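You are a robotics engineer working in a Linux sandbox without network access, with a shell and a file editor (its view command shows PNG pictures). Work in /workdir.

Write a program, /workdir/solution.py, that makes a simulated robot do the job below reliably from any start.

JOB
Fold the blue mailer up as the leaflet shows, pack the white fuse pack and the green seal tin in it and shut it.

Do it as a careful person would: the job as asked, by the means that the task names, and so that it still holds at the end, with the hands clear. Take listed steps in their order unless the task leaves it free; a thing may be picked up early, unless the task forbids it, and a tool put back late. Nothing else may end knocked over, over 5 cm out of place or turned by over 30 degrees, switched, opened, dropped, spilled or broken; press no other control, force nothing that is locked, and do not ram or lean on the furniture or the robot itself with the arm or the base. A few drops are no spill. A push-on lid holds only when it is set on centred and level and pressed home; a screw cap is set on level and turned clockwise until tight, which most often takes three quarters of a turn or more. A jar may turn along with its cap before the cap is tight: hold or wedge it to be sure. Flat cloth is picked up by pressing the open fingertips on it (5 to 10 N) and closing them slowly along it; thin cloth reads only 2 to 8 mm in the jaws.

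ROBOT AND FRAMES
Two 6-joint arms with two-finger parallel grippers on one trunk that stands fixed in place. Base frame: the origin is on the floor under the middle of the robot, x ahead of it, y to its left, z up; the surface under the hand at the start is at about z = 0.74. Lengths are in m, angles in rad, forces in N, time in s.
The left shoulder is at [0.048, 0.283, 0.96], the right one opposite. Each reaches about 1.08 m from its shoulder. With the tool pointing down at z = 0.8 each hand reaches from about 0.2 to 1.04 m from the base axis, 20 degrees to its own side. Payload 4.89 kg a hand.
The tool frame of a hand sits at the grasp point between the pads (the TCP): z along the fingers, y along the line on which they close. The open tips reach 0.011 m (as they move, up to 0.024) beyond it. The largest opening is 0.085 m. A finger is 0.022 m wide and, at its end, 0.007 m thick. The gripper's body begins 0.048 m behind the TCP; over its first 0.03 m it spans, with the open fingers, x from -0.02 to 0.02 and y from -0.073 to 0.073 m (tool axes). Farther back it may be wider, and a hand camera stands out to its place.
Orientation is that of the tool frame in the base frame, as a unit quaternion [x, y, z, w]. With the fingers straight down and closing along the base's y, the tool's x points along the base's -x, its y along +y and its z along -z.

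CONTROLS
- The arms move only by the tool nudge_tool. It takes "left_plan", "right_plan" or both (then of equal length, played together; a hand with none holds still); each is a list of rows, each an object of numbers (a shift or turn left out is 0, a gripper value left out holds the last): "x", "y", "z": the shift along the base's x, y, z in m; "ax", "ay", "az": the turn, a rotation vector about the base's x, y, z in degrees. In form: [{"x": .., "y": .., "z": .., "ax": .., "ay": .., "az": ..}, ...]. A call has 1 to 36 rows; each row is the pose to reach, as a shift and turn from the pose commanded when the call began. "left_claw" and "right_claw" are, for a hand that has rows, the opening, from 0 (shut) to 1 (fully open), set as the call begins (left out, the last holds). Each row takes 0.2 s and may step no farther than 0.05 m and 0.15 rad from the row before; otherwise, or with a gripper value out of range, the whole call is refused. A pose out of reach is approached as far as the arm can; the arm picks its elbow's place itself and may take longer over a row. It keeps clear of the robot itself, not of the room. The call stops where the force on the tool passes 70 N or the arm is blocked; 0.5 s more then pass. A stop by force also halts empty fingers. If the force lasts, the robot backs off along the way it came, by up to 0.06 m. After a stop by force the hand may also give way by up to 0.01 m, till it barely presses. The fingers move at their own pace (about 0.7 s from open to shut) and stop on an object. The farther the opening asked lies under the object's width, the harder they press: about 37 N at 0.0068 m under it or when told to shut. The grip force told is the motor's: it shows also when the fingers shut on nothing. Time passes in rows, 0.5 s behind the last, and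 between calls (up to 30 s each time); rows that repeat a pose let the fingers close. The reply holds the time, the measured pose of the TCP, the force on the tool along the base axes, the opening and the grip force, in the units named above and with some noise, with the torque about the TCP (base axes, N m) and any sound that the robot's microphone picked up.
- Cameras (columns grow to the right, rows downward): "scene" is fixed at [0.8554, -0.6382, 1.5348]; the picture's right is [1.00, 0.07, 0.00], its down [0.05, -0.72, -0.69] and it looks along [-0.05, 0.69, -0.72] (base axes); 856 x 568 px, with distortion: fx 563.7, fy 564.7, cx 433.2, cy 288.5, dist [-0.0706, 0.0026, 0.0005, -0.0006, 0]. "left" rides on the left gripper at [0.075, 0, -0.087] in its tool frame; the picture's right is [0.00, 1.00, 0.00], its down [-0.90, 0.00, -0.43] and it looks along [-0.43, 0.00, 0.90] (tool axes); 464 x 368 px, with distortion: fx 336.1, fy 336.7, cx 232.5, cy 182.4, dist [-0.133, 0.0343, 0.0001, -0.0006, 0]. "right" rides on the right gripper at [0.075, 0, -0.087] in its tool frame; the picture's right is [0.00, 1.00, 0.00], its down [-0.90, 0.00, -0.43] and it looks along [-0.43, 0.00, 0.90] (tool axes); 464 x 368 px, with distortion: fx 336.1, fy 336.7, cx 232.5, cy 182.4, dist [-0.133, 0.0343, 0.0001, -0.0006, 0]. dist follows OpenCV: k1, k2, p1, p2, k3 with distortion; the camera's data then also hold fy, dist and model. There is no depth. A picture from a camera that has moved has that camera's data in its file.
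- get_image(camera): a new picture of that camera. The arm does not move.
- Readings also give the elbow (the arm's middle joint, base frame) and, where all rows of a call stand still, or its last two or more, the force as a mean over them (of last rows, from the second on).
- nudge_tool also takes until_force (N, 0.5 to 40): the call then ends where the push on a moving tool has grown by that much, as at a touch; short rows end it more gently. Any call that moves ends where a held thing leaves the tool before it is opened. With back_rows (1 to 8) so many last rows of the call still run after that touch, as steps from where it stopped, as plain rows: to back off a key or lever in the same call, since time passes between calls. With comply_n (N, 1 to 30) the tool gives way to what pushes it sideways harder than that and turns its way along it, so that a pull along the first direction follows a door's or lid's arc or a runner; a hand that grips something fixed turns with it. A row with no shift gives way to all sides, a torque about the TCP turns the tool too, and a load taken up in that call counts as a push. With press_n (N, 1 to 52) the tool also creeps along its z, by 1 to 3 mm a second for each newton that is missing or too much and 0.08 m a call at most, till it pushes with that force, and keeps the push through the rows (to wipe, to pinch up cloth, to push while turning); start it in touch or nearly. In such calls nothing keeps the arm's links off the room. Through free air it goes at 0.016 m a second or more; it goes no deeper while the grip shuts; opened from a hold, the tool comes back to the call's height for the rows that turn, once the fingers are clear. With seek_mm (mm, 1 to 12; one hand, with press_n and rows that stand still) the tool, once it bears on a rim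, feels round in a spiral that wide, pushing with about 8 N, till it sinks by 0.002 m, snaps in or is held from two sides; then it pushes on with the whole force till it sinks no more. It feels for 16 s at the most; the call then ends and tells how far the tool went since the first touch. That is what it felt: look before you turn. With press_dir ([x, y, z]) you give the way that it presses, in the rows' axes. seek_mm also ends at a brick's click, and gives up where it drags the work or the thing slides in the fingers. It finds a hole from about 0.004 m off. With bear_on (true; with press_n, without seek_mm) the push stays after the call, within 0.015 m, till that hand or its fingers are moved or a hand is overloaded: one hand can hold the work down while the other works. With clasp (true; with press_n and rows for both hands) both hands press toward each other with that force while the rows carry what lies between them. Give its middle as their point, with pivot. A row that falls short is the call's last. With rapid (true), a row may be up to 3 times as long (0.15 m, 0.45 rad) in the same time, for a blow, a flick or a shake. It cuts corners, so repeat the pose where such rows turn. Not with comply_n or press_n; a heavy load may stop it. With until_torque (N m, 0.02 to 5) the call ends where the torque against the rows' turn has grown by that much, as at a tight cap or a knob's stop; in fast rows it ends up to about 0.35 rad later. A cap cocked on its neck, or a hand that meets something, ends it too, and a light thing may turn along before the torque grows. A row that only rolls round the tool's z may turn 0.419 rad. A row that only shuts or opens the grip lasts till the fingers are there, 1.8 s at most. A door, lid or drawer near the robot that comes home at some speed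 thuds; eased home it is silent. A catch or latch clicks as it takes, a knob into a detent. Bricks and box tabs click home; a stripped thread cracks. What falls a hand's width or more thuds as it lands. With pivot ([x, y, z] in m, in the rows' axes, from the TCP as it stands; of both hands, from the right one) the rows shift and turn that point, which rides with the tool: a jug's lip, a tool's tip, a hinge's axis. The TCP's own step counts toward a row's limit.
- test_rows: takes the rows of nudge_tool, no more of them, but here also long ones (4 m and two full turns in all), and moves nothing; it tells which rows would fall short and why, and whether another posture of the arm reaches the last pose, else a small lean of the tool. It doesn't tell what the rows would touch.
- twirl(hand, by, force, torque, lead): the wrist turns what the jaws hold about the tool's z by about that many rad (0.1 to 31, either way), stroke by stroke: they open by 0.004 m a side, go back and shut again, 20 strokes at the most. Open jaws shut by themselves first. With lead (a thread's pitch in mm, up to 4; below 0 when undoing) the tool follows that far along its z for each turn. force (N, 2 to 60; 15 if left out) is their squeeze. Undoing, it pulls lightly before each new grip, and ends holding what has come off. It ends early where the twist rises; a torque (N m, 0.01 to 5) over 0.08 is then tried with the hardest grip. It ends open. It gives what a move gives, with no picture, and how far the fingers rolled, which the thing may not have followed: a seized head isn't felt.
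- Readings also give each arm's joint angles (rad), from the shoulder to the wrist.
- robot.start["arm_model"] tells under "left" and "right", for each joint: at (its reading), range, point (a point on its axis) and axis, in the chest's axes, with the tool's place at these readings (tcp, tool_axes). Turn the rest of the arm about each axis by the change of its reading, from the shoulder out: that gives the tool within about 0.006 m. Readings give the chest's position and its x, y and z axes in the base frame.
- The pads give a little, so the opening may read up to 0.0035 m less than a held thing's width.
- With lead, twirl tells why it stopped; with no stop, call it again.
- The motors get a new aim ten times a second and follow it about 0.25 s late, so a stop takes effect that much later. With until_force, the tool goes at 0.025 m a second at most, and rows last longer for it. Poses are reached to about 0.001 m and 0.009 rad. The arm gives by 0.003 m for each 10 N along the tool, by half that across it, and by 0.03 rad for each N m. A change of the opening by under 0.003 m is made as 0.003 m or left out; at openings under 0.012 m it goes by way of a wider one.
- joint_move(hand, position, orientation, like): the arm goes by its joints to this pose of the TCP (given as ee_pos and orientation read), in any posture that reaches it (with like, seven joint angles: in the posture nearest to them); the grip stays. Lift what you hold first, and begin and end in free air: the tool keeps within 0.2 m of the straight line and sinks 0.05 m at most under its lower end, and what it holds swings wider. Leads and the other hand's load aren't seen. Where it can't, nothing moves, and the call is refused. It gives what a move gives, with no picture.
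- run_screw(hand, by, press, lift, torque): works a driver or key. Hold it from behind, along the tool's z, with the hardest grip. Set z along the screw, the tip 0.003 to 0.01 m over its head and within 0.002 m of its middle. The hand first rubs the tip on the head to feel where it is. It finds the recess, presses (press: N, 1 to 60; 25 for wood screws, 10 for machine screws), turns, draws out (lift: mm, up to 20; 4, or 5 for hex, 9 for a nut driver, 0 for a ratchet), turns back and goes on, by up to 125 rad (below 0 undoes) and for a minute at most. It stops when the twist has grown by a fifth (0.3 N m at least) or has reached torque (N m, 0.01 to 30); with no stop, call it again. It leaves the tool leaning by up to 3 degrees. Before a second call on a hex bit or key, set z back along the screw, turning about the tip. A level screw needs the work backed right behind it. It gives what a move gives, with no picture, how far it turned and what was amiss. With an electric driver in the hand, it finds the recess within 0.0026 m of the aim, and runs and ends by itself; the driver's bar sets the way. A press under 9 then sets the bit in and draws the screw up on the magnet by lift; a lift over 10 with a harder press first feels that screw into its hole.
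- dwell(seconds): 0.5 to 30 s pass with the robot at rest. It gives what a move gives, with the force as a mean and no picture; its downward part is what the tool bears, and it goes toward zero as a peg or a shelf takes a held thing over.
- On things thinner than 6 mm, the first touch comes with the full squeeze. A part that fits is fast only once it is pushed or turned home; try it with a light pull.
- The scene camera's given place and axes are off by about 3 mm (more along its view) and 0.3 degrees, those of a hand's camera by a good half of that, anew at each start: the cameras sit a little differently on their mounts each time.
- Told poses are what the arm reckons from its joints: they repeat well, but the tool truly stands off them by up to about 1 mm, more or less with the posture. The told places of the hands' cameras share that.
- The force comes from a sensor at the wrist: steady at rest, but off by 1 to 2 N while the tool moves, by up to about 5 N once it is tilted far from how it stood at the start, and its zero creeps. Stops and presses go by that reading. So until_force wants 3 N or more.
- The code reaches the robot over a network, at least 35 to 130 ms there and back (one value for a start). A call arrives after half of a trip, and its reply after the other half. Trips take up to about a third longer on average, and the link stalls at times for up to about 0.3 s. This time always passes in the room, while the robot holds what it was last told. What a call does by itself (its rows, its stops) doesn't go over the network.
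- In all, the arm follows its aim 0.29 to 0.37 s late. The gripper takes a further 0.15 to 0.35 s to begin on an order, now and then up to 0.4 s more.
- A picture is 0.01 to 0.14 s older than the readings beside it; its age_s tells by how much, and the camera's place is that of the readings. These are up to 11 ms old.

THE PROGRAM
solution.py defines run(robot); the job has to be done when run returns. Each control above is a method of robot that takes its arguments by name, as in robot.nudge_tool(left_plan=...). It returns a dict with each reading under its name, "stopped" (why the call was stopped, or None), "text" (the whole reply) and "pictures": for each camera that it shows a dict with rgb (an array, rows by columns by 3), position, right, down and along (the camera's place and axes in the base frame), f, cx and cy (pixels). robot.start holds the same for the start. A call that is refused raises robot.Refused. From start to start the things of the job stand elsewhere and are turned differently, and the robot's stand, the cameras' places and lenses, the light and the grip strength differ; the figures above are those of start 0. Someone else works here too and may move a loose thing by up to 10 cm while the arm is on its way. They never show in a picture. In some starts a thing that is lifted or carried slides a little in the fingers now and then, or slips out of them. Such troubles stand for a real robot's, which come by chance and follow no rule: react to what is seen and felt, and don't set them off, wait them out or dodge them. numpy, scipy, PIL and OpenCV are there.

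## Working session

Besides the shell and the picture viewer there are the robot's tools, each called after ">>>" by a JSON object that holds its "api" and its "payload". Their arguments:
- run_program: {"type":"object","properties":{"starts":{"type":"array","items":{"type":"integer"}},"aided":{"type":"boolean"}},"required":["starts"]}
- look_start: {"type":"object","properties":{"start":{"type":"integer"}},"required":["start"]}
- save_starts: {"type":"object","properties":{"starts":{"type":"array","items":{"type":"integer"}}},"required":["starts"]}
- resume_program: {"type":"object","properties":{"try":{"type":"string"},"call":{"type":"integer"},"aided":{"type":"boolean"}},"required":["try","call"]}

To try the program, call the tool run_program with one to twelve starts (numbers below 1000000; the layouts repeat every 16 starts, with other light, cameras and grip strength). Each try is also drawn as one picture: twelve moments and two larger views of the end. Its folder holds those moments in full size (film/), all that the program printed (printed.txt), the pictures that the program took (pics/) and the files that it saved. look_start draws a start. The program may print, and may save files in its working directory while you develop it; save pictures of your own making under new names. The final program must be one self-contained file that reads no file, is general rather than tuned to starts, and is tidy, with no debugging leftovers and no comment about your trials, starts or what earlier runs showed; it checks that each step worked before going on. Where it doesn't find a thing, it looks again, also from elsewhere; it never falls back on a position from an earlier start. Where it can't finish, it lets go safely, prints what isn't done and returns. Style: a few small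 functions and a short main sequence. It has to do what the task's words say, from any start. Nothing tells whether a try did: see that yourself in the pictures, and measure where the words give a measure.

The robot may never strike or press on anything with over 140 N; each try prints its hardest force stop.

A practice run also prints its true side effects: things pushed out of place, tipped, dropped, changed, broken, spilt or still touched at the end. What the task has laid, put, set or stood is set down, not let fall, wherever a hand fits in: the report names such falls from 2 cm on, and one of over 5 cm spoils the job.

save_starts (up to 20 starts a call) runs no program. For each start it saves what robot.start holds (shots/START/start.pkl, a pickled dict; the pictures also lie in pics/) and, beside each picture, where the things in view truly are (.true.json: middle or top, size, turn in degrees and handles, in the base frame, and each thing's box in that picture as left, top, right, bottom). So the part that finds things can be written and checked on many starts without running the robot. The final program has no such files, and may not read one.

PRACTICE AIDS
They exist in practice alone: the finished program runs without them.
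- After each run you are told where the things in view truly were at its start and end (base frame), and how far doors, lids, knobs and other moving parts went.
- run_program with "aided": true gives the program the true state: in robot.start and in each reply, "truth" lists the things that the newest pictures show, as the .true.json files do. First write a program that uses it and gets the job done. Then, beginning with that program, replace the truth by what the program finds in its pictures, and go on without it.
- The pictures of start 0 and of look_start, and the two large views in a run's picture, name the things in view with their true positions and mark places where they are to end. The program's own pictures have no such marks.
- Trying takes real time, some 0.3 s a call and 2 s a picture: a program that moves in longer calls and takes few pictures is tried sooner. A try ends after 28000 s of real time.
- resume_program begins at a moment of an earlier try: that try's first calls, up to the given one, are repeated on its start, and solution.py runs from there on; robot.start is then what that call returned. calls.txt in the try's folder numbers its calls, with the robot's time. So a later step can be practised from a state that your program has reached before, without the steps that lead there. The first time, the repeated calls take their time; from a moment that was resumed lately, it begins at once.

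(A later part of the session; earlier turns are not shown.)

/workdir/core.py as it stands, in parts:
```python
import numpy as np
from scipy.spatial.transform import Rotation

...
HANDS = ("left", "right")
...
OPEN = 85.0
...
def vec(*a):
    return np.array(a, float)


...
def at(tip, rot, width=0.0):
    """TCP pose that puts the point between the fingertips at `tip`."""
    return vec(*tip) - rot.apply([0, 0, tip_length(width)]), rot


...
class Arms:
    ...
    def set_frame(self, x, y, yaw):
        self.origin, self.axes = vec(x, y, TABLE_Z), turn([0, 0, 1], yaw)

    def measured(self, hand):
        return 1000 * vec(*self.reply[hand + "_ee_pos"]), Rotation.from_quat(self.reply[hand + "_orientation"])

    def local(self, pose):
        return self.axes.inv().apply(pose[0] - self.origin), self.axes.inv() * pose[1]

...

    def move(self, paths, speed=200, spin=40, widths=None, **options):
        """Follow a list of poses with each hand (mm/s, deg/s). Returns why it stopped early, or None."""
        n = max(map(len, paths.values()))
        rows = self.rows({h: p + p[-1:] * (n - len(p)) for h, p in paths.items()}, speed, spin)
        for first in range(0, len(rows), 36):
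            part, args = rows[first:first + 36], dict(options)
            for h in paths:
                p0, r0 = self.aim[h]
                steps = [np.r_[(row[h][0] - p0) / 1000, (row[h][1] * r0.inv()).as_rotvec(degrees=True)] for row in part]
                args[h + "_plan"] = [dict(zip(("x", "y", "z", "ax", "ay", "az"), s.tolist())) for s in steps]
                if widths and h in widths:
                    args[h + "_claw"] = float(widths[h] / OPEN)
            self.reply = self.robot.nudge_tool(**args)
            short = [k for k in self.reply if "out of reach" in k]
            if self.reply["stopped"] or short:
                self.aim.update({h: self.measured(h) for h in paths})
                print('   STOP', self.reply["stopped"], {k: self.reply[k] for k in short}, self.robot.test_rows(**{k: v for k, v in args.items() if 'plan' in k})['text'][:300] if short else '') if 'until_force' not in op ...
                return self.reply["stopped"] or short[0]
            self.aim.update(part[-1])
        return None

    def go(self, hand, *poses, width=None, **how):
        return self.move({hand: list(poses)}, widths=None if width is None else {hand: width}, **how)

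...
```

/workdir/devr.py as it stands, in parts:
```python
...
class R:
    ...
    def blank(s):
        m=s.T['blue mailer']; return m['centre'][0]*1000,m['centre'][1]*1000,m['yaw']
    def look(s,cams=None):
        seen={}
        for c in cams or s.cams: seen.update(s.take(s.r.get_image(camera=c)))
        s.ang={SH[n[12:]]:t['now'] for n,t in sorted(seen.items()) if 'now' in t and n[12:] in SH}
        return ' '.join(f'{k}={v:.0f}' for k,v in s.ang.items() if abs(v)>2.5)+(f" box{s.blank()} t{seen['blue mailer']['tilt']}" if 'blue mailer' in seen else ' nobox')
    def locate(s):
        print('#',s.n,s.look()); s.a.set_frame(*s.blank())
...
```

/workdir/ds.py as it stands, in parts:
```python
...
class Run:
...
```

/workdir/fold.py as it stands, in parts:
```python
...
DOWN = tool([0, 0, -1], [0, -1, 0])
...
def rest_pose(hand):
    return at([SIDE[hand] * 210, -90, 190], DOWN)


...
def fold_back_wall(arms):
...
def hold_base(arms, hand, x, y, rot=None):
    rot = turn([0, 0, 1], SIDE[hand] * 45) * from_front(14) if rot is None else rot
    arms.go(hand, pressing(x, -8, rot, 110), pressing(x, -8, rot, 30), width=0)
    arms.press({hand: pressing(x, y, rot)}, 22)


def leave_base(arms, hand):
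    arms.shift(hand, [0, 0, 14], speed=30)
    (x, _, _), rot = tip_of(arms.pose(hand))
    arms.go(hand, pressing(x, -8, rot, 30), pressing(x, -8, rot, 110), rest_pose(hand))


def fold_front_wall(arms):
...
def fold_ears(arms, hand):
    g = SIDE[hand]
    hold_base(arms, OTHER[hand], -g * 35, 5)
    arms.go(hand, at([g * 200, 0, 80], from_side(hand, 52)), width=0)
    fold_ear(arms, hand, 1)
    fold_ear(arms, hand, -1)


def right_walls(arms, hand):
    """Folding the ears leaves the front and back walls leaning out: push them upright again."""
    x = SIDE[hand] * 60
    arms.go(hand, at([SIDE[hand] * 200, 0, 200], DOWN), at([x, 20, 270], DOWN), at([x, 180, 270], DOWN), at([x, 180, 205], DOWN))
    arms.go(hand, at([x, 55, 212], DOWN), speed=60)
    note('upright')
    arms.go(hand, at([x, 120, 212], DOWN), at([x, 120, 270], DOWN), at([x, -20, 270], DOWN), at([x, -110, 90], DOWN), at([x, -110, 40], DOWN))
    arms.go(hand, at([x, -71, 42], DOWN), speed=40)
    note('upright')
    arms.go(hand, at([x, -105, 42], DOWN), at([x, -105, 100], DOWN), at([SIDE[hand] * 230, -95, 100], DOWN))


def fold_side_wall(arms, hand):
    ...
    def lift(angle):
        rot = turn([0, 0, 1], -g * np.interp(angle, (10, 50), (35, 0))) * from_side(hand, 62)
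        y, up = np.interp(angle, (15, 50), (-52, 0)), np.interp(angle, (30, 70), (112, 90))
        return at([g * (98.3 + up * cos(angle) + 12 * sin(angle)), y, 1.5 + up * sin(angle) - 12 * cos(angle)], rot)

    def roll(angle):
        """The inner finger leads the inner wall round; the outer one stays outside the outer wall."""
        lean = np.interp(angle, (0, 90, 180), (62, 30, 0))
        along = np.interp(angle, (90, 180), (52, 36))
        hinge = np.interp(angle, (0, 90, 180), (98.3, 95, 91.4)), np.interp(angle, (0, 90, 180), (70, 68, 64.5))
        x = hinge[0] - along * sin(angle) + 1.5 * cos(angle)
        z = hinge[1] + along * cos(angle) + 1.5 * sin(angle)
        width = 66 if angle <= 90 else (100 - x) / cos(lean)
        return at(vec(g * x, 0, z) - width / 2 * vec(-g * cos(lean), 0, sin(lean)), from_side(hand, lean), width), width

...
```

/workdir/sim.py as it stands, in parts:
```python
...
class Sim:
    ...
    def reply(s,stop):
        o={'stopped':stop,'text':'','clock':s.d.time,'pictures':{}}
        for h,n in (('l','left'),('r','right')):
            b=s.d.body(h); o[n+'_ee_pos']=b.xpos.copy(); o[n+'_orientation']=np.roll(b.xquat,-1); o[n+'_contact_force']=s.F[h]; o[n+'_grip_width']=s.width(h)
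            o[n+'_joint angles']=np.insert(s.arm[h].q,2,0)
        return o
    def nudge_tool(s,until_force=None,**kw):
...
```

```bash
cd /workdir; python3 - <<'E'
s=open('core.py').read()
i=s.index('    def move(self'); j=s.index('    def go(self')
s=s[:i]+'''    def play(self, rows, widths, options):
        """One call of the robot. Returns how many rows are done and why it stopped, if it did."""
        args = {h + "_claw": float(w / OPEN) for h, w in widths.items()}
        for h in rows[0]:
            p0, r0 = self.aim[h]
            steps = [np.r_[(row[h][0] - p0) / 1000, (row[h][1] * r0.inv()).as_rotvec(degrees=True)] for row in rows]
            args[h + "_plan"] = [dict(zip(("x", "y", "z", "ax", "ay", "az"), s.tolist())) for s in steps]
        self.reply = self.robot.nudge_tool(**args, **options)
        stop = self.reply["stopped"] or next((f"{k}: {v}" for k, v in self.reply.items() if "out of reach" in k), None)
        if not stop:
            self.aim.update(rows[-1])
            return len(rows), None
        self.aim = {h: self.measured(h) for h in HANDS}
        row = re.search(r"row (\\d+)", stop)
        return int(row.group(1)) - 1 if row else 0, stop

    def move(self, paths, speed=200, spin=40, widths=None, **options):
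        """Follow a list of poses with each hand (mm/s, deg/s). Returns why it stopped early, or None."""
        n = max(map(len, paths.values()))
        rows = self.rows({h: p + p[-1:] * (n - len(p)) for h, p in paths.items()}, speed, spin)
        standing = dict(self.aim)
        while rows:
            done, stop = self.play(rows[:36], widths or {}, options)
            rows = rows[done:]
            if stop and "left the tool" not in stop:
                print('   STOP', stop[:200]) if 'until_force' not in options else 0
                return stop
            if stop:
                print('   (resumed)')
                rows = [standing | row for row in rows]
                rows = self.rows({h: [self.local(rows[0][h])] for h in HANDS}, speed, spin) + rows[1:]
        return None

'''+s[j:]
s=s.replace("import numpy as np\n","import re\n\nimport numpy as np\n",1)
open('core.py','w').write(s)
f=open('fold.py').read()
f=f.replace("return at(vec(g * x, 0, z) - width / 2","return at(vec(g * x, -10, z) - width / 2").replace("np.interp(angle, (15, 50), (-52, 0))","np.interp(angle, (15, 50), (-52, -10))")
f=f.replace("arms.go(hand, at([x, 55, 212], DOWN), speed=60)","arms.go(hand, at([x, 66, 212], DOWN), speed=60)")
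open('fold.py','w').write(f)
E
cat > t2.py <<'E'
from ds import *
from fold import *
r=Run('s1'); a=r.a; r.only=()
n=fold.note
fold.note=lambda t: n(t) if t in ('ear','upright','80','r90','r135','r165','pinch','side wall') else 0
right_walls(a,'left'); fold_side_wall(a,'left'); hold_base(a,'left',-35,5); fold_side_wall(a,'right'); r.done('s2')
E
python3 t2.py | cut -c1-200
cat > solution.py <<'E'
import sys; sys.path.insert(0,'/workdir')
from devr import *
from drag import *
from fold import *
def run(robot):
    r=R(robot,looks=('set','back wall','front wall')); a=r.a
    r.locate()
    fold_back_wall(a); a.set_frame(*r.blank())
    fold_front_wall(a); a.set_frame(*r.blank())
    r.looks=('ear',); r.cams=('left',)
    fold_ears(a,'right'); a.go('right',rest_pose('right')); leave_base(a,'left'); r.cams=('scene',); r.locate(); r.cams=('right',)
    fold_ears(a,'left'); r.locate()
    r.looks=('upright','opened','r90','r115','r135','r150','r165','pinch','side wall')
    right_walls(a,'left'); a.set_frame(*r.blank())
    fold_side_wall(a,'left'); print(r.look(('scene',)))
E
```

```text
upright   F=85 B=91 Rfe=98 Rbe=98 Lfe=98 Lbe=98 | box [-0.   0.1] 0.4 t0  
       r.pad+|base:11 r.pad-|base:11
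upright   F=90 B=91 Rfe=98 Rbe=98 Lfe=98 Lbe=98 | box [-0.  0.] 0.4 t0  
       r.pad+|base:11 r.pad-|base:11 l.pad+|F:1 l.pad-|F:1
80        F=90 B=90 Rfe=98 Rbe=98 Lfe=98 Lbe=98 Lo=72 Lt=5 Li=5 | box [ 0.2 -0.1] 0.5 t0  
       r.pad+|base:11 r.pad-|base:11 l.fing-|Li:2 l.pad-|Li:2
r90       F=90 B=88 Rfe=98 Rbe=98 Lfe=98 Lbe=98 Lo=91 Lt=75 Li=10 | box [ 0.2 -0.4] 0.7 t0  
       r.pad+|base:11 r.pad-|base:11 l.pad-|Li:3 Lo|Lfe:1 Lo|Lbe:1
r135      F=90 B=88 Rfe=98 Rbe=98 Lfe=94 Lbe=93 Lo=90 Lt=109 Li=21 | box [ 0.8 -0.3] 0.7 t0  
       r.pad+|base:11 r.pad-|base:11 Lo|Lfe:2 Lo|Lbe:3 l.pad+|Lo:11 l.pad-|Li:6 Lfe|Li:1 Lt|Lbe:6 Lt|Lfe:3
r165      F=90 B=88 Rfe=98 Rbe=98 Lfe=90 Lbe=90 Lo=90 Lt=110 Li=52 | box [ 0.5 -0.3] 0.7 t0  
       r.pad+|base:11 r.pad-|base:11 Lt|Lfe:6 Lo|Lbe:1 Lt|Lbe:8 l.pad+|Lo:7 l.pad-|Li:4
pinch     F=90 B=88 Rfe=98 Rbe=98 Lfe=90 Lbe=90 Lo=89 Lt=90 Li=90 | box [ 0.6 -0.3] 0.6 t0 {'L'} 
       base|Li:27 r.pad+|base:11 r.pad-|base:11 Lt|Lfe:1 Lfe|Li:9 Lo|Lbe:1 Lt|Lbe:1 Lbe|Li:9 l.pad+|Lo:37 l.pad-|Li:37 Lo|Lfe:1
side wall F=90 B=88 Rfe=98 Rbe=98 Lfe=90 Lbe=90 Lo=90 Lt=90 Li=90 | box [ 0.4 -0.2] 0.6 t0 {'L'} 
       r.pad+|base:11 r.pad-|base:11
80        F=90 B=88 Rfe=98 Rbe=98 Ro=73 Rt=5 Ri=5 Lfe=90 Lbe=90 Lo=90 Lt=90 Li=90 | box [ 0.1 -0.3] 0.5 t0 {'L'} 
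       l.pad+|base:11 l.pad-|base:11 r.fing+|Ri:2 r.pad+|Ri:2
r90       F=90 B=87 Rfe=98 Rbe=98 Ro=91 Rt=75 Ri=10 Lfe=90 Lbe=90 Lo=90 Lt=90 Li=90 | box [ 0.2 -0.3] 0.5 t0 {'L'} 
       l.pad+|base:11 l.pad-|base:11 r.pad+|Ri:3 Ro|Rfe:1 Ro|Rbe:1
r135      F=90 B=87 Rfe=94 Rbe=93 Ro=90 Rt=108 Ri=23 Lfe=90 Lbe=90 Lo=90 Lt=90 Li=90 | box [-0.4 -0.2] 0.5 t0 {'L'} 
       l.pad+|base:11 l.pad-|base:11 Ro|Rfe:2 Ro|Rbe:3 r.pad-|Ro:13 r.pad+|Ri:5 Rbe|Ri:1 Rfe|Ri:1 Rt|Rbe:8 Rt|Rfe:1
r165      F=89 B=87 Rfe=91 Rbe=90 Ro=90 Rt=109 Ri=54 Lfe=90 Lbe=90 Lo=90 Lt=90 Li=90 | box [-0.2 -0.2] 0.5 t0 {'L'} 
       l.pad+|base:11 l.pad-|base:11 Rt|Rfe:3 Rt|Rbe:9 r.pad-|Ro:9 r.pad+|Ri:4
pinch     F=89 B=87 Rfe=90 Rbe=90 Ro=90 Rt=90 Ri=90 Lfe=90 Lbe=90 Lo=90 Lt=90 Li=90 | box [-0.2 -0.3] 0.5 t0 {'L', 'R'} 
       base|Ri:26 l.pad+|base:11 l.pad-|base:11 Rfe|Ri:14 r.pad-|Ro:37 r.pad+|Ri:36 Ro|Rfe:3 Ro|Rbe:4 Rbe|Ri:12
side wall F=89 B=87 Rfe=90 Rbe=90 Ro=90 Rt=90 Ri=90 Lfe=90 Lbe=90 Lo=90 Lt=90 Li=90 | box [ 0.1 -0.3] 0.5 t0 {'L', 'R'} 
       l.pad+|base:11 l.pad-|base:11
```

>>> {"api": "resume_program", "payload": {"try": "runs/021_start13", "call": 21, "aided": true}}

```text
start 13: the program ran to its end; ended at 267 s after 111 calls; force stops 0; side effects: none; picture: runs/026_start13/film.png
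truly, at the start (base frame, m): blue mailer middle [0.75, -0.007, 0.741], turned -93.0 degrees; white fuse pack middle [0.749, 0.314, 0.749], turned 180.0 degrees; blue mailer inside top [0.754, -0.007, 0.743], turned -93.0 degrees; green seal tin middle [0.734, -0.315, 0.749], turned -176.0 degrees; blue mailer left inner wall middle [0.761, 0.192, 0.741], turned to 0.0 degrees (shut 90.0, open 0.0); blue mailer left wall top middle [0.759, 0.158, 0.741], turned to 0.0 degrees (shut 90.0, open 0.0); blue mailer left front ear middle [0.668, 0.119, 0.741], turned to -0.0 degrees (shut 90.0, open 0.0); blue mailer left outer wall middle [0.758, 0.123, 0.741], turned to -0.0 degrees (shut 90.0, open 0.0); blue mailer right front ear middle [0.655, -0.123, 0.741], turned to -0.0 degrees (shut 90.0, open 0.0); blue mailer right inner wall middle [0.74, -0.206, 0.741], turned to 0.0 degrees (shut 90.0, open 0.0); blue mailer left back ear middle [0.846, 0.109, 0.741], turned to 0.0 degrees (shut 90.0, open 0.0); blue mailer right wall top middle [0.741, -0.171, 0.741], turned to 0.0 degrees (shut 90.0, open 0.0); blue mailer right outer wall middle [0.743, -0.137, 0.741], turned to -0.0 degrees (shut 90.0, open 0.0); blue mailer front wall middle [0.66, -0.002, 0.741], turned to 0.0 degrees (shut 90.0, open 0.0); blue mailer left lid wing middle [0.936, 0.094, 0.741], turned to 0.0 degrees (shut 90.0, open 0.0); blue mailer right back ear middle [0.833, -0.133, 0.741], turned to 0.0 degrees (shut 90.0, open 0.0)
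truly, at the end (base frame, m): blue mailer middle [0.603, 0.0, 0.741], turned -89.0 degrees; white fuse pack middle [0.749, 0.314, 0.749], turned 180.0 degrees; blue mailer inside top [0.607, 0.0, 0.743], turned -89.0 degrees; green seal tin middle [0.734, -0.315, 0.749], turned -176.0 degrees; blue mailer left inner wall middle [0.601, 0.111, 0.815], turned to 36.6 degrees (shut 90.0, open 0.0); blue mailer left wall top middle [0.6, 0.138, 0.793], turned to 57.3 degrees (shut 90.0, open 0.0); blue mailer right lid wing middle [0.667, -0.109, 0.863], turned to 5.5 degrees (shut 90.0, open 0.0); blue mailer left lid wing middle [0.666, 0.112, 0.862], turned to 0.0 degrees (shut 90.0, open 0.0); blue mailer left front ear middle [0.568, 0.095, 0.772], turned to 89.1 degrees (shut 90.0, open 0.0); blue mailer right front ear middle [0.571, -0.095, 0.772], turned to 91.6 degrees (shut 90.0, open 0.0); blue mailer left outer wall middle [0.6, 0.119, 0.766], turned to 50.3 degrees (shut 90.0, open 0.0); blue mailer right inner wall middle [0.606, -0.199, 0.742], turned to -0.0 degrees (shut 90.0, open 0.0); blue mailer right wall top middle [0.606, -0.165, 0.742], turned to 0.2 degrees (shut 90.0, open 0.0); blue mailer right outer wall middle [0.605, -0.13, 0.742], turned to 0.1 degrees (shut 90.0, open 0.0); blue mailer left back ear middle [0.635, 0.096, 0.773], turned to 89.0 degrees (shut 90.0, open 0.0); blue mailer right back ear middle [0.639, -0.094, 0.773], turned to 91.1 degrees (shut 90.0, open 0.0)
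truly, parts that move: blue mailer left inner wall turns from 90 (shut) to 0 (open) degrees: 0 at the start, 0 to 66.6 on the way, 36.6 at the end; blue mailer left wall top turns from 90 (shut) to 0 (open) degrees: 0 at the start, 0 to 98.4 on the way, 57.3 at the end; blue mailer left front ear turns from 90 (shut) to 0 (open) degrees: -0 at the start, -36.6 to 158.2 on the way, 89.1 at the end; blue mailer left outer wall turns from 90 (shut) to 0 (open) degrees: -0 at the start, -0 to 90.4 on the way, 50.3 at the end; blue mailer right front ear turns from 90 (shut) to 0 (open) degrees: -0 at the start, -36.6 to 157.4 on the way, 91.6 at the end; blue mailer right inner wall turns from 90 (shut) to 0 (open) degrees: 0 at the start, 0 to 0 on the way, -0 at the end; blue mailer left back ear turns from 90 (shut) to 0 (open) degrees: 0 at the start, -27.9 to 156.3 on the way, 89 at the end; blue mailer right wall top turns from 90 (shut) to 0 (open) degrees: 0 at the start, 0 to 0.2 on the way, 0.2 at the end
 
25 over l[ 0  1 18] r[  2 -10  16] 
26 set l[ 0  2 18] r[ 1 -5 11] B=86 F=149 Lbe=-14 Lfe=-37 Rbe=-14 Rfe=-37 box(603.0, -1.0, -89.0) t0
31 front wall l[0 0 0] r[0 0 0] Lbe=-14 Lfe=-18 Rbe=-13 Rfe=-18 Rw=6 box(602.0, -1.0, -89.0) t0
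40 ear 45 l[-2 -3 23] r[1 2 0] 
41 ear 90 l[-2 -3 23] r[1 1 1] 
42 ear over l[-2 -3 23] r[1 0 1] 
44 ear l[-2 -1 22] r[0 1 0] B=80 F=89 Lbe=-13 Lfe=-18 Rbe=91 Rfe=-18 box(602.0, -1.0, -89.0) t0
47 ear 45 l[-1 -1 23] r[2 0 0] 
48 ear 90 l[-1 -1 23] r[1 1 0] 
49 ear over l[-1 -1 22] r[1 2 0] 
51 ear l[-2 -1 23] r[1 1 0] B=80 F=83 Lbe=-13 Lfe=-18 Rbe=91 Rfe=92 box(603.0, -1.0, -89.0) t0
# 55 Lbe=-13 Lfe=-18 Rbe=91 Rfe=92 Rw=6 box(602.0, -1.0, -89.0) t0
63 ear 45 l[0 3 1] r[ 2 -3 18] 
64 ear 90 l[-1  3  2] r[ 2 -3 18] 
65 ear over l[-1  1  1] r[ 2 -3 18] 
67 ear l[0 2 2] r[ 2 -3 18] B=79 F=83 Lbe=91 Lfe=-18 Rbe=91 Rfe=92 box(603.0, -1.0, -89.0) t0
70 ear 45 l[-1  1  1] r[ 1 -2 18] 
71 ear 90 l[-1  2  1] r[ 1 -2 18] 
72 ear over l[0 2 1] r[ 1 -2 18] 
74 ear l[0 2 1] r[ 2 -1 18] B=79 F=82 Lbe=91 Lfe=92 Rbe=91 Rfe=92 box(603.0, -1.0, -89.0) t0
# 75 B=79 F=82 Lbe=91 Lfe=92 Rbe=91 Rfe=92 box(603.0, -1.0, -89.0) t0
78 upright l[1 0 0] r[ 1 -1 17] B=91 F=82 Lbe=91 Lfe=92 Rbe=91 Rfe=92 Rw=6 box(603.0, 0.0, -89.0) t0
81 upright l[ 1 -1  0] r[ 1 -1 18] B=88 F=91 Lbe=91 Lfe=92 Rbe=91 Rfe=92 Rw=6 box(603.0, 0.0, -89.0) t0
84 below l[0 2 2] r[ 1 -1 18] 
85 40 l[0 2 1] r[ 1 -1 17] 
86 80 l[-1  2  1] r[ 1 -1 17] 
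88 opened l[-1  2  1] r[ 0 -1 17] B=88 F=89 Lbe=91 Lfe=92 Li=4 Lo=86 Lt=5 Rbe=91 Rfe=92 box(603.0, 0.0, -89.0) t0
90 r30 l[-1  1  2] r[ 1 -1 18] 
91 r60 l[-1  1  2] r[ 1  0 18] 
92 r90 l[0 2 3] r[ 1 -1 18] B=88 F=89 Lbe=91 Lfe=92 Li=13 Lo=90 Lt=73 Rbe=91 Rfe=92 box(603.0, 0.0, -89.0) t0
94 r115 l[0 0 3] r[ 1  0 17] B=88 F=89 Lbe=91 Lfe=92 Li=12 Lo=89 Lt=98 Rbe=91 Rfe=92 box(603.0, 0.0, -89.0) t0
   (resumed)
97 r135 l[1 2 2] r[ 0  0 19] B=88 F=89 Lbe=90 Lfe=92 Li=35 Lo=89 Lt=98 Rbe=91 Rfe=92 box(603.0, 0.0, -89.0) t0
99 r150 l[ 2 -1  2] r[ 0  0 20] B=88 F=89 Lbe=90 Lfe=91 Li=50 Lo=89 Lt=98 Rbe=91 Rfe=92 box(603.0, 0.0, -89.0) t0
101 r165 l[5 1 2] r[ 0  1 19] B=87 F=89 Lbe=89 Lfe=90 Li=63 Lo=89 Lt=98 Rbe=91 Rfe=92 box(603.0, 0.0, -89.0) t0
104 pinch l[11  1 -2] r[-5  0 20] B=87 F=89 Lbe=89 Lfe=90 Li=66 Lo=89 Lt=96 Rbe=91 Rfe=92 box(603.0, 1.0, -89.0) t0
109 side wall l[0 0 0] r[0 1 0] Lbe=89 Lfe=89 Li=37 Lo=50 Lt=57 Rbe=91 Rfe=92 Rw=6 box(603.0, 0.0, -89.0) t0
Lbe=89 Lfe=89 Li=37 Lo=50 Lt=57 Rbe=91 Rfe=92 Rw=6 box(603.0, 0.0, -89.0) t0
```

```bash
cd /workdir && cat core.py && cat fold.py && cat drag.py
```

```text
import re

import numpy as np
from scipy.spatial.transform import Rotation

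TABLE_Z = 740.0
HANDS = ("left", "right")
SIDE = {"left": -1, "right": 1}
OTHER = {"left": "right", "right": "left"}
OPEN = 85.0


class Trouble(Exception):
    """A step did not work out."""


def vec(*a):
    return np.array(a, float)


def unit(v):
    return np.asarray(v, float) / np.linalg.norm(v)


def sin(deg):
    return np.sin(np.radians(deg))


def cos(deg):
    return np.cos(np.radians(deg))


def turn(axis, deg):
    return Rotation.from_rotvec(unit(axis) * np.radians(deg))


def tool(z, camera):
    """Orientation with the fingers along z and the hand's camera on the side of `camera`."""
    z = unit(z)
    y = unit(np.cross(z, camera))
    return Rotation.from_matrix(np.c_[np.cross(y, z), y, z])


def tip_length(width):
    """How far the fingertips reach beyond the TCP at this opening."""
    return np.sqrt(57.0 ** 2 - (width / 2 - 6.3) ** 2) - 32.5


def at(tip, rot, width=0.0):
    """TCP pose that puts the point between the fingertips at `tip`."""
    return vec(*tip) - rot.apply([0, 0, tip_length(width)]), rot


def tip_of(pose, width=0.0):
    return pose[0] + pose[1].apply([0, 0, tip_length(width)]), pose[1]


def raised(pose, by):
    return pose[0] + [0, 0, by], pose[1]


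class Arms:
    """Both hands, driven in mm in a frame that lies on the table (by default the mailer's)."""

    def __init__(self, robot):
        self.robot = robot
        self.reply = robot.start
        self.aim = {h: self.measured(h) for h in HANDS}
        self.set_frame(0, 0, 0)

    def set_frame(self, x, y, yaw):
        self.origin, self.axes = vec(x, y, TABLE_Z), turn([0, 0, 1], yaw)

    def measured(self, hand):
        return 1000 * vec(*self.reply[hand + "_ee_pos"]), Rotation.from_quat(self.reply[hand + "_orientation"])

    def local(self, pose):
        return self.axes.inv().apply(pose[0] - self.origin), self.axes.inv() * pose[1]

    def pose(self, hand):
        return self.local(self.aim[hand])

    def width(self, hand):
        return 1000 * self.reply[hand + "_grip_width"]

    def force(self, hand):
        return self.axes.inv().apply(self.reply[hand + "_contact_force"])

    def rows(self, paths, speed, spin):
        """Split paths of equal length into steps that both hands take together."""
        last, rows = {h: self.aim[h] for h in paths}, []
        for poses in zip(*paths.values()):
            goal = {h: (self.origin + self.axes.apply(p), self.axes * r) for h, (p, r) in zip(paths, poses)}
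            way = {h: (goal[h][0] - last[h][0], (goal[h][1] * last[h][1].inv()).as_rotvec()) for h in paths}
            n = int(max(max(np.linalg.norm(d) / speed, np.degrees(np.linalg.norm(w)) / spin) for d, w in way.values()) * 5) + 1
            rows += [{h: (last[h][0] + d * k / n, Rotation.from_rotvec(w * k / n) * last[h][1]) for h, (d, w) in way.items()}
                     for k in range(1, n + 1)]
            last = goal
        return rows

    def play(self, rows, widths, options):
        """One call of the robot. Returns how many rows are done and why it stopped, if it did."""
        args = {h + "_claw": float(w / OPEN) for h, w in widths.items()}
        for h in rows[0]:
            p0, r0 = self.aim[h]
            steps = [np.r_[(row[h][0] - p0) / 1000, (row[h][1] * r0.inv()).as_rotvec(degrees=True)] for row in rows]
            args[h + "_plan"] = [dict(zip(("x", "y", "z", "ax", "ay", "az"), s.tolist())) for s in steps]
        self.reply = self.robot.nudge_tool(**args, **options)
        stop = self.reply["stopped"] or next((f"{k}: {v}" for k, v in self.reply.items() if "out of reach" in k), None)
        if not stop:
            self.aim.update(rows[-1])
            return len(rows), None
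        self.aim = {h: self.measured(h) for h in HANDS}
        row = re.search(r"row (\d+)", stop)
        return int(row.group(1)) - 1 if row else 0, stop

    def move(self, paths, speed=200, spin=40, widths=None, **options):
        """Follow a list of poses with each hand (mm/s, deg/s). Returns why it stopped early, or None."""
        n = max(map(len, paths.values()))
        rows = self.rows({h: p + p[-1:] * (n - len(p)) for h, p in paths.items()}, speed, spin)
        standing = dict(self.aim)
        while rows:
            done, stop = self.play(rows[:36], widths or {}, options)
            rows = rows[done:]
            if stop and "left the tool" not in stop:
                print('   STOP', stop[:200]) if 'until_force' not in options else 0
                return stop
            if stop:
                print('   (resumed)')
                rows = [standing | row for row in rows]
                rows = self.rows({h: [self.local(rows[0][h])] for h in HANDS}, speed, spin) + rows[1:]
        return None

    def go(self, hand, *poses, width=None, **how):
        return self.move({hand: list(poses)}, widths=None if width is None else {hand: width}, **how)

    def shifted(self, hand, by):
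        p, r = self.pose(hand)
        return p + by, r

    def shift(self, hand, by, **how):
        return self.go(hand, self.shifted(hand, by), **how)

    def grip(self, widths):
        """Set the openings and wait for the fingers."""
        self.move({h: [self.pose(h)] * 4 for h in widths}, widths=widths)

    def wait(self, seconds):
        self.reply = self.robot.dwell(seconds=seconds)

    def press(self, poses, force=20.0):
        """Bring the fingers down to poses that touch something, and lean on it."""
        self.move({h: [(p + [0, 0, 6], r)] for h, (p, r) in poses.items()}, speed=100)
        free = {h: self.force(h)[2] for h in poses}
        self.move({h: [(p - [0, 0, force / 4], r)] for h, (p, r) in poses.items()}, speed=20)
        for _ in range(3):
            missing = {h: force - (self.force(h)[2] - free[h]) for h in poses}
            if max(map(abs, missing.values())) < 4:
                break
            self.move({h: [self.shifted(h, [0, 0, -np.clip(m / 3, -4, 4)])] for h, m in missing.items()}, speed=20)
from core import *
EDGE_Y = -20.0
note = lambda *a, **k: None

DOWN = tool([0, 0, -1], [0, -1, 0])


def from_front(lean):
    return tool([0, sin(lean), -cos(lean)], [0, -1, -1])


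def from_side(hand, lean, camera=(0, -1, 0)):
    return tool([-SIDE[hand] * sin(lean), 0, -cos(lean)], camera)


def rest_pose(hand):
    return at([SIDE[hand] * 210, -90, 190], DOWN)


def on_wall(end, angle, x, up, out):
    """A point `up` the front (end=-1) or back (end=1) wall and `out` from its middle plane."""
    return vec(x, end * (59 + up * cos(angle) + out * sin(angle)), 1.5 + up * sin(angle) - out * cos(angle))


def pressing(x, y, rot, z=3.0):
    """The leaning fingertips' lowest edge on the card."""
    return at(vec(x, y, z) - rot.apply([11, 0, 0]) * [0, 0, 1], rot)


def fold_back_wall(arms):
    def seesaw(tilt):
        return pressing(30, EDGE_Y - 63 * cos(tilt), from_front(58), 3 - 68 * sin(tilt))

    def scoop(angle, away=0):
        x, up, out, lean, back = (np.interp(angle, (40, 70, 90, 120, 140, 157), v) for v in (
            (118, 116, 105, 80, 75, 72), (130, 130, 122, 92, 62, 48), (12, 12, 11, 9, 7, 6), (68, 64, 55, 42, 32, 25), (0, 25, 35, 30, 22, 18)))
        rot = tool([-sin(lean), -cos(lean) * sin(back), -cos(lean) * cos(back)], [0, -sin(angle), cos(angle)])
        return at(on_wall(1, angle, x + away, up, out), rot)

    side = scoop(0)[1]
    arms.move({"left": [raised(seesaw(0), 60), raised(seesaw(0), 6)],
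               "right": [at([200, 190, 90], side), at([175, 190, 17], side)]}, widths={"left": 0, "right": 0})
    arms.go("left", *map(seesaw, (0, 4, 8, 12)), speed=20)
    note('seesaw')
    arms.go("right", at([118, 190, 17], side), at([118, 190, 22], side), speed=50)
    note('under')
    hold = pressing(30, 2, from_front(65))
    arms.go("left", seesaw(6), seesaw(-10), raised(hold, 30), speed=50)
    note('off')
    arms.press({"left": hold}, 22)
    note('held')
    arms.go("right", *map(scoop, range(20, 101, 10)), speed=70)
    note('raised')
    arms.go("right", *map(scoop, range(105, 136, 5)), speed=50)
    note('135')
    arms.go("right", *map(scoop, range(140, 159, 6)), speed=25)
    note('over')
    arms.wait(12)
    note('set')
    arms.go("right", *map(scoop, range(150, 69, -10)), scoop(70, 80), speed=100)
    arms.shift("left", [0, 0, 15], speed=30)
    arms.move({"left": [arms.shifted("left", [0, -50, 80]), rest_pose("left")], "right": [raised(scoop(70, 110), 40), rest_pose("right")]})
    note('back wall')


def hold_base(arms, hand, x, y, rot=None):
    rot = turn([0, 0, 1], SIDE[hand] * 45) * from_front(14) if rot is None else rot
    arms.go(hand, pressing(x, -8, rot, 110), pressing(x, -8, rot, 30), width=0)
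    arms.press({hand: pressing(x, y, rot)}, 22)


def leave_base(arms, hand):
    arms.shift(hand, [0, 0, 14], speed=30)
    (x, _, _), rot = tip_of(arms.pose(hand))
    arms.go(hand, pressing(x, -8, rot, 30), pressing(x, -8, rot, 110), rest_pose(hand))


def fold_front_wall(arms):
    front, steep = from_front(55), from_front(40)

    def push(angle):
        return at(on_wall(-1, angle, 38, 50, 5), front)

    hold_base(arms, "left", -28, 28, from_front(12))
    arms.go("right", at([38, -137, 50], steep), at([38, -137, -24], steep), at([38, -108, -26], front), width=0, speed=100)
    note('below')
    arms.go("right", *map(push, range(0, 141, 10)), speed=40)
    arms.go("right", *map(push, (146, 152, 157)), speed=20)
    note('over')
    arms.wait(12)
    note('set')
    arms.go("right", *map(push, range(150, 59, -10)), at([38, -110, 100], steep), speed=80)
    arms.go("right", rest_pose("right"))
    leave_base(arms, "left")
    note('front wall')


def fold_ear(arms, hand, end, wall=86):
    g = SIDE[hand]

    def push(angle):
        rot = turn([0, 0, 1], g * end * np.interp(angle, (0, 150), (10, -25))) * from_side(hand, 52)
        return at(on_wall(end, wall, g * (95 + 44 * cos(angle) + 5 * sin(angle)), 18, 12 * cos(angle) - 44 * sin(angle)), rot)

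    start = push(-45)
    arms.go(hand, (start[0] + [g * 65, -end * 30, 45], start[1]), (start[0] + [g * 45, 0, 10], start[1]), start, speed=150)
    arms.go(hand, *map(push, range(-30, 46, 15)), speed=50)
    note('ear 45')
    arms.go(hand, *map(push, range(60, 91, 15)), speed=50)
    note('ear 90')
    arms.go(hand, *map(push, range(100, 161, 10)), speed=40)
    note('ear over')
    arms.wait(5)
    arms.go(hand, *map(push, range(150, 59, -30)), at([g * 190, 0, 60], from_side(hand, 52)), speed=100)
    note('ear')


def fold_ears(arms, hand):
    g = SIDE[hand]
    hold_base(arms, OTHER[hand], -g * 35, 5)
    arms.go(hand, at([g * 200, 0, 80], from_side(hand, 52)), width=0)
    fold_ear(arms, hand, 1)
    fold_ear(arms, hand, -1)


def right_walls(arms, hand):
    """Folding the ears leaves the front and back walls leaning out: push them upright again."""
    x = SIDE[hand] * 60
    arms.go(hand, at([SIDE[hand] * 200, 0, 200], DOWN), at([x, 20, 270], DOWN), at([x, 180, 270], DOWN), at([x, 180, 205], DOWN))
    arms.go(hand, at([x, 66, 212], DOWN), speed=60)
    note('upright')
    arms.go(hand, at([x, 120, 212], DOWN), at([x, 120, 270], DOWN), at([x, -20, 270], DOWN), at([x, -110, 90], DOWN), at([x, -110, 40], DOWN))
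    arms.go(hand, at([x, -71, 42], DOWN), speed=40)
    note('upright')
    arms.go(hand, at([x, -105, 42], DOWN), at([x, -105, 100], DOWN), at([SIDE[hand] * 230, -95, 100], DOWN))


def fold_side_wall(arms, hand):
    g = SIDE[hand]
    scoop = turn([0, 0, 1], -g * 35) * from_side(hand, 62)

    def lift(angle):
        rot = turn([0, 0, 1], -g * np.interp(angle, (10, 50), (35, 0))) * from_side(hand, 62)
        y, up = np.interp(angle, (15, 50), (-52, -10)), np.interp(angle, (30, 70), (112, 90))
        return at([g * (98.3 + up * cos(angle) + 12 * sin(angle)), y, 1.5 + up * sin(angle) - 12 * cos(angle)], rot)

    def roll(angle):
        """The inner finger leads the inner wall round; the outer one stays outside the outer wall."""
        lean = np.interp(angle, (0, 90, 180), (62, 30, 0))
        along = np.interp(angle, (90, 180), (52, 36))
        hinge = np.interp(angle, (0, 90, 180), (98.3, 95, 91.4)), np.interp(angle, (0, 90, 180), (70, 68, 64.5))
        x = hinge[0] - along * sin(angle) + 1.5 * cos(angle)
        z = hinge[1] + along * cos(angle) + 1.5 * sin(angle)
        width = 66 if angle <= 90 else (100 - x) / cos(lean)
        return at(vec(g * x, -10, z) - width / 2 * vec(-g * cos(lean), 0, sin(lean)), from_side(hand, lean), width), width

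    arms.go(hand, at([g * 250, -95, 40], scoop), at([g * 240, -75, -8], scoop), lift(-5), speed=120, width=0)
    note('below')
    arms.go(hand, *map(lift, range(0, 41, 10)), speed=60)
    note('40')
    arms.go(hand, *map(lift, range(50, 81, 10)), speed=60)
    note('80')
    start = roll(0)[0]
    arms.go(hand, (start[0] + [g * 25, 0, -8], start[1]), speed=60)
    arms.go(hand, start, width=66, speed=40)
    note('opened')
    for a in (30, 60, 90):
        arms.go(hand, roll(a - 15)[0], roll(a)[0], speed=50, spin=25)
        note(f'r{a}')
    for a in (115, 135, 150, 165):
        pose, width = roll(a)
        arms.go(hand, pose, width=width, speed=40, spin=25)
        note(f'r{a}')
    arms.go(hand, roll(180)[0], width=0, speed=30, spin=20)
    arms.wait(1)
    note('pinch')
    arms.grip({hand: 25})
    arms.go(hand, arms.shifted(hand, [0, 0, 70]), rest_pose(hand))
    leave_base(arms, OTHER[hand])
    note('side wall')
from core import *
import fold
ARM_BASE = {"left": vec(60, 420), "right": vec(60, -420)}
PIVOT = vec(0, 55)


def wrap(deg):
    return (deg + 180) % 360 - 180


def spun(v, deg):
    return turn([0, 0, 1], deg).apply([v[0], v[1], 0])[:2]


def stand_by(arms):
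    arms.set_frame(0, 0, 0)
    arms.move({h: [at([560, -SIDE[h] * 220, 190], tool([0, 0, -1], [-1, 0, 0]))] for h in HANDS})


def drag_blank(arms, centre, shift, angle, force=16, speed=50):
    """Press on the blank either side of `centre` and move the two fingers as one."""
    def poses(k, z):
        out = {}
        for h in HANDS:
            xy = centre + k * shift + spun([0, -SIDE[h] * 100], (k - 0.5) * angle)
            away = unit(xy - ARM_BASE[h])
            rot = tool([*away * sin(12), -cos(12)], [*-away, 0])
            out[h] = at(vec(*xy, z) - rot.apply([11, 0, 0]) * [0, 0, 1], rot)
        return out

    arms.set_frame(0, 0, 0)
    arms.move({h: [p] for h, p in poses(0, 50).items()}, widths={"left": 0, "right": 0})
    arms.press(poses(0, 3), force)
    sink = {h: arms.pose(h)[0] - p[0] for h, p in poses(0, 3).items()}
    way = [poses(k, 3) for k in np.linspace(0, 1, int(abs(angle) / 10) + 2)]
    arms.move({h: [(w[h][0] + sink[h], w[h][1]) for w in way] for h in HANDS}, speed=speed)
    fold.note('dragged')
    arms.move({h: [p] for h, p in poses(1, 8).items()}, speed=40)
    arms.move({h: [p] for h, p in poses(1, 50).items()})
```

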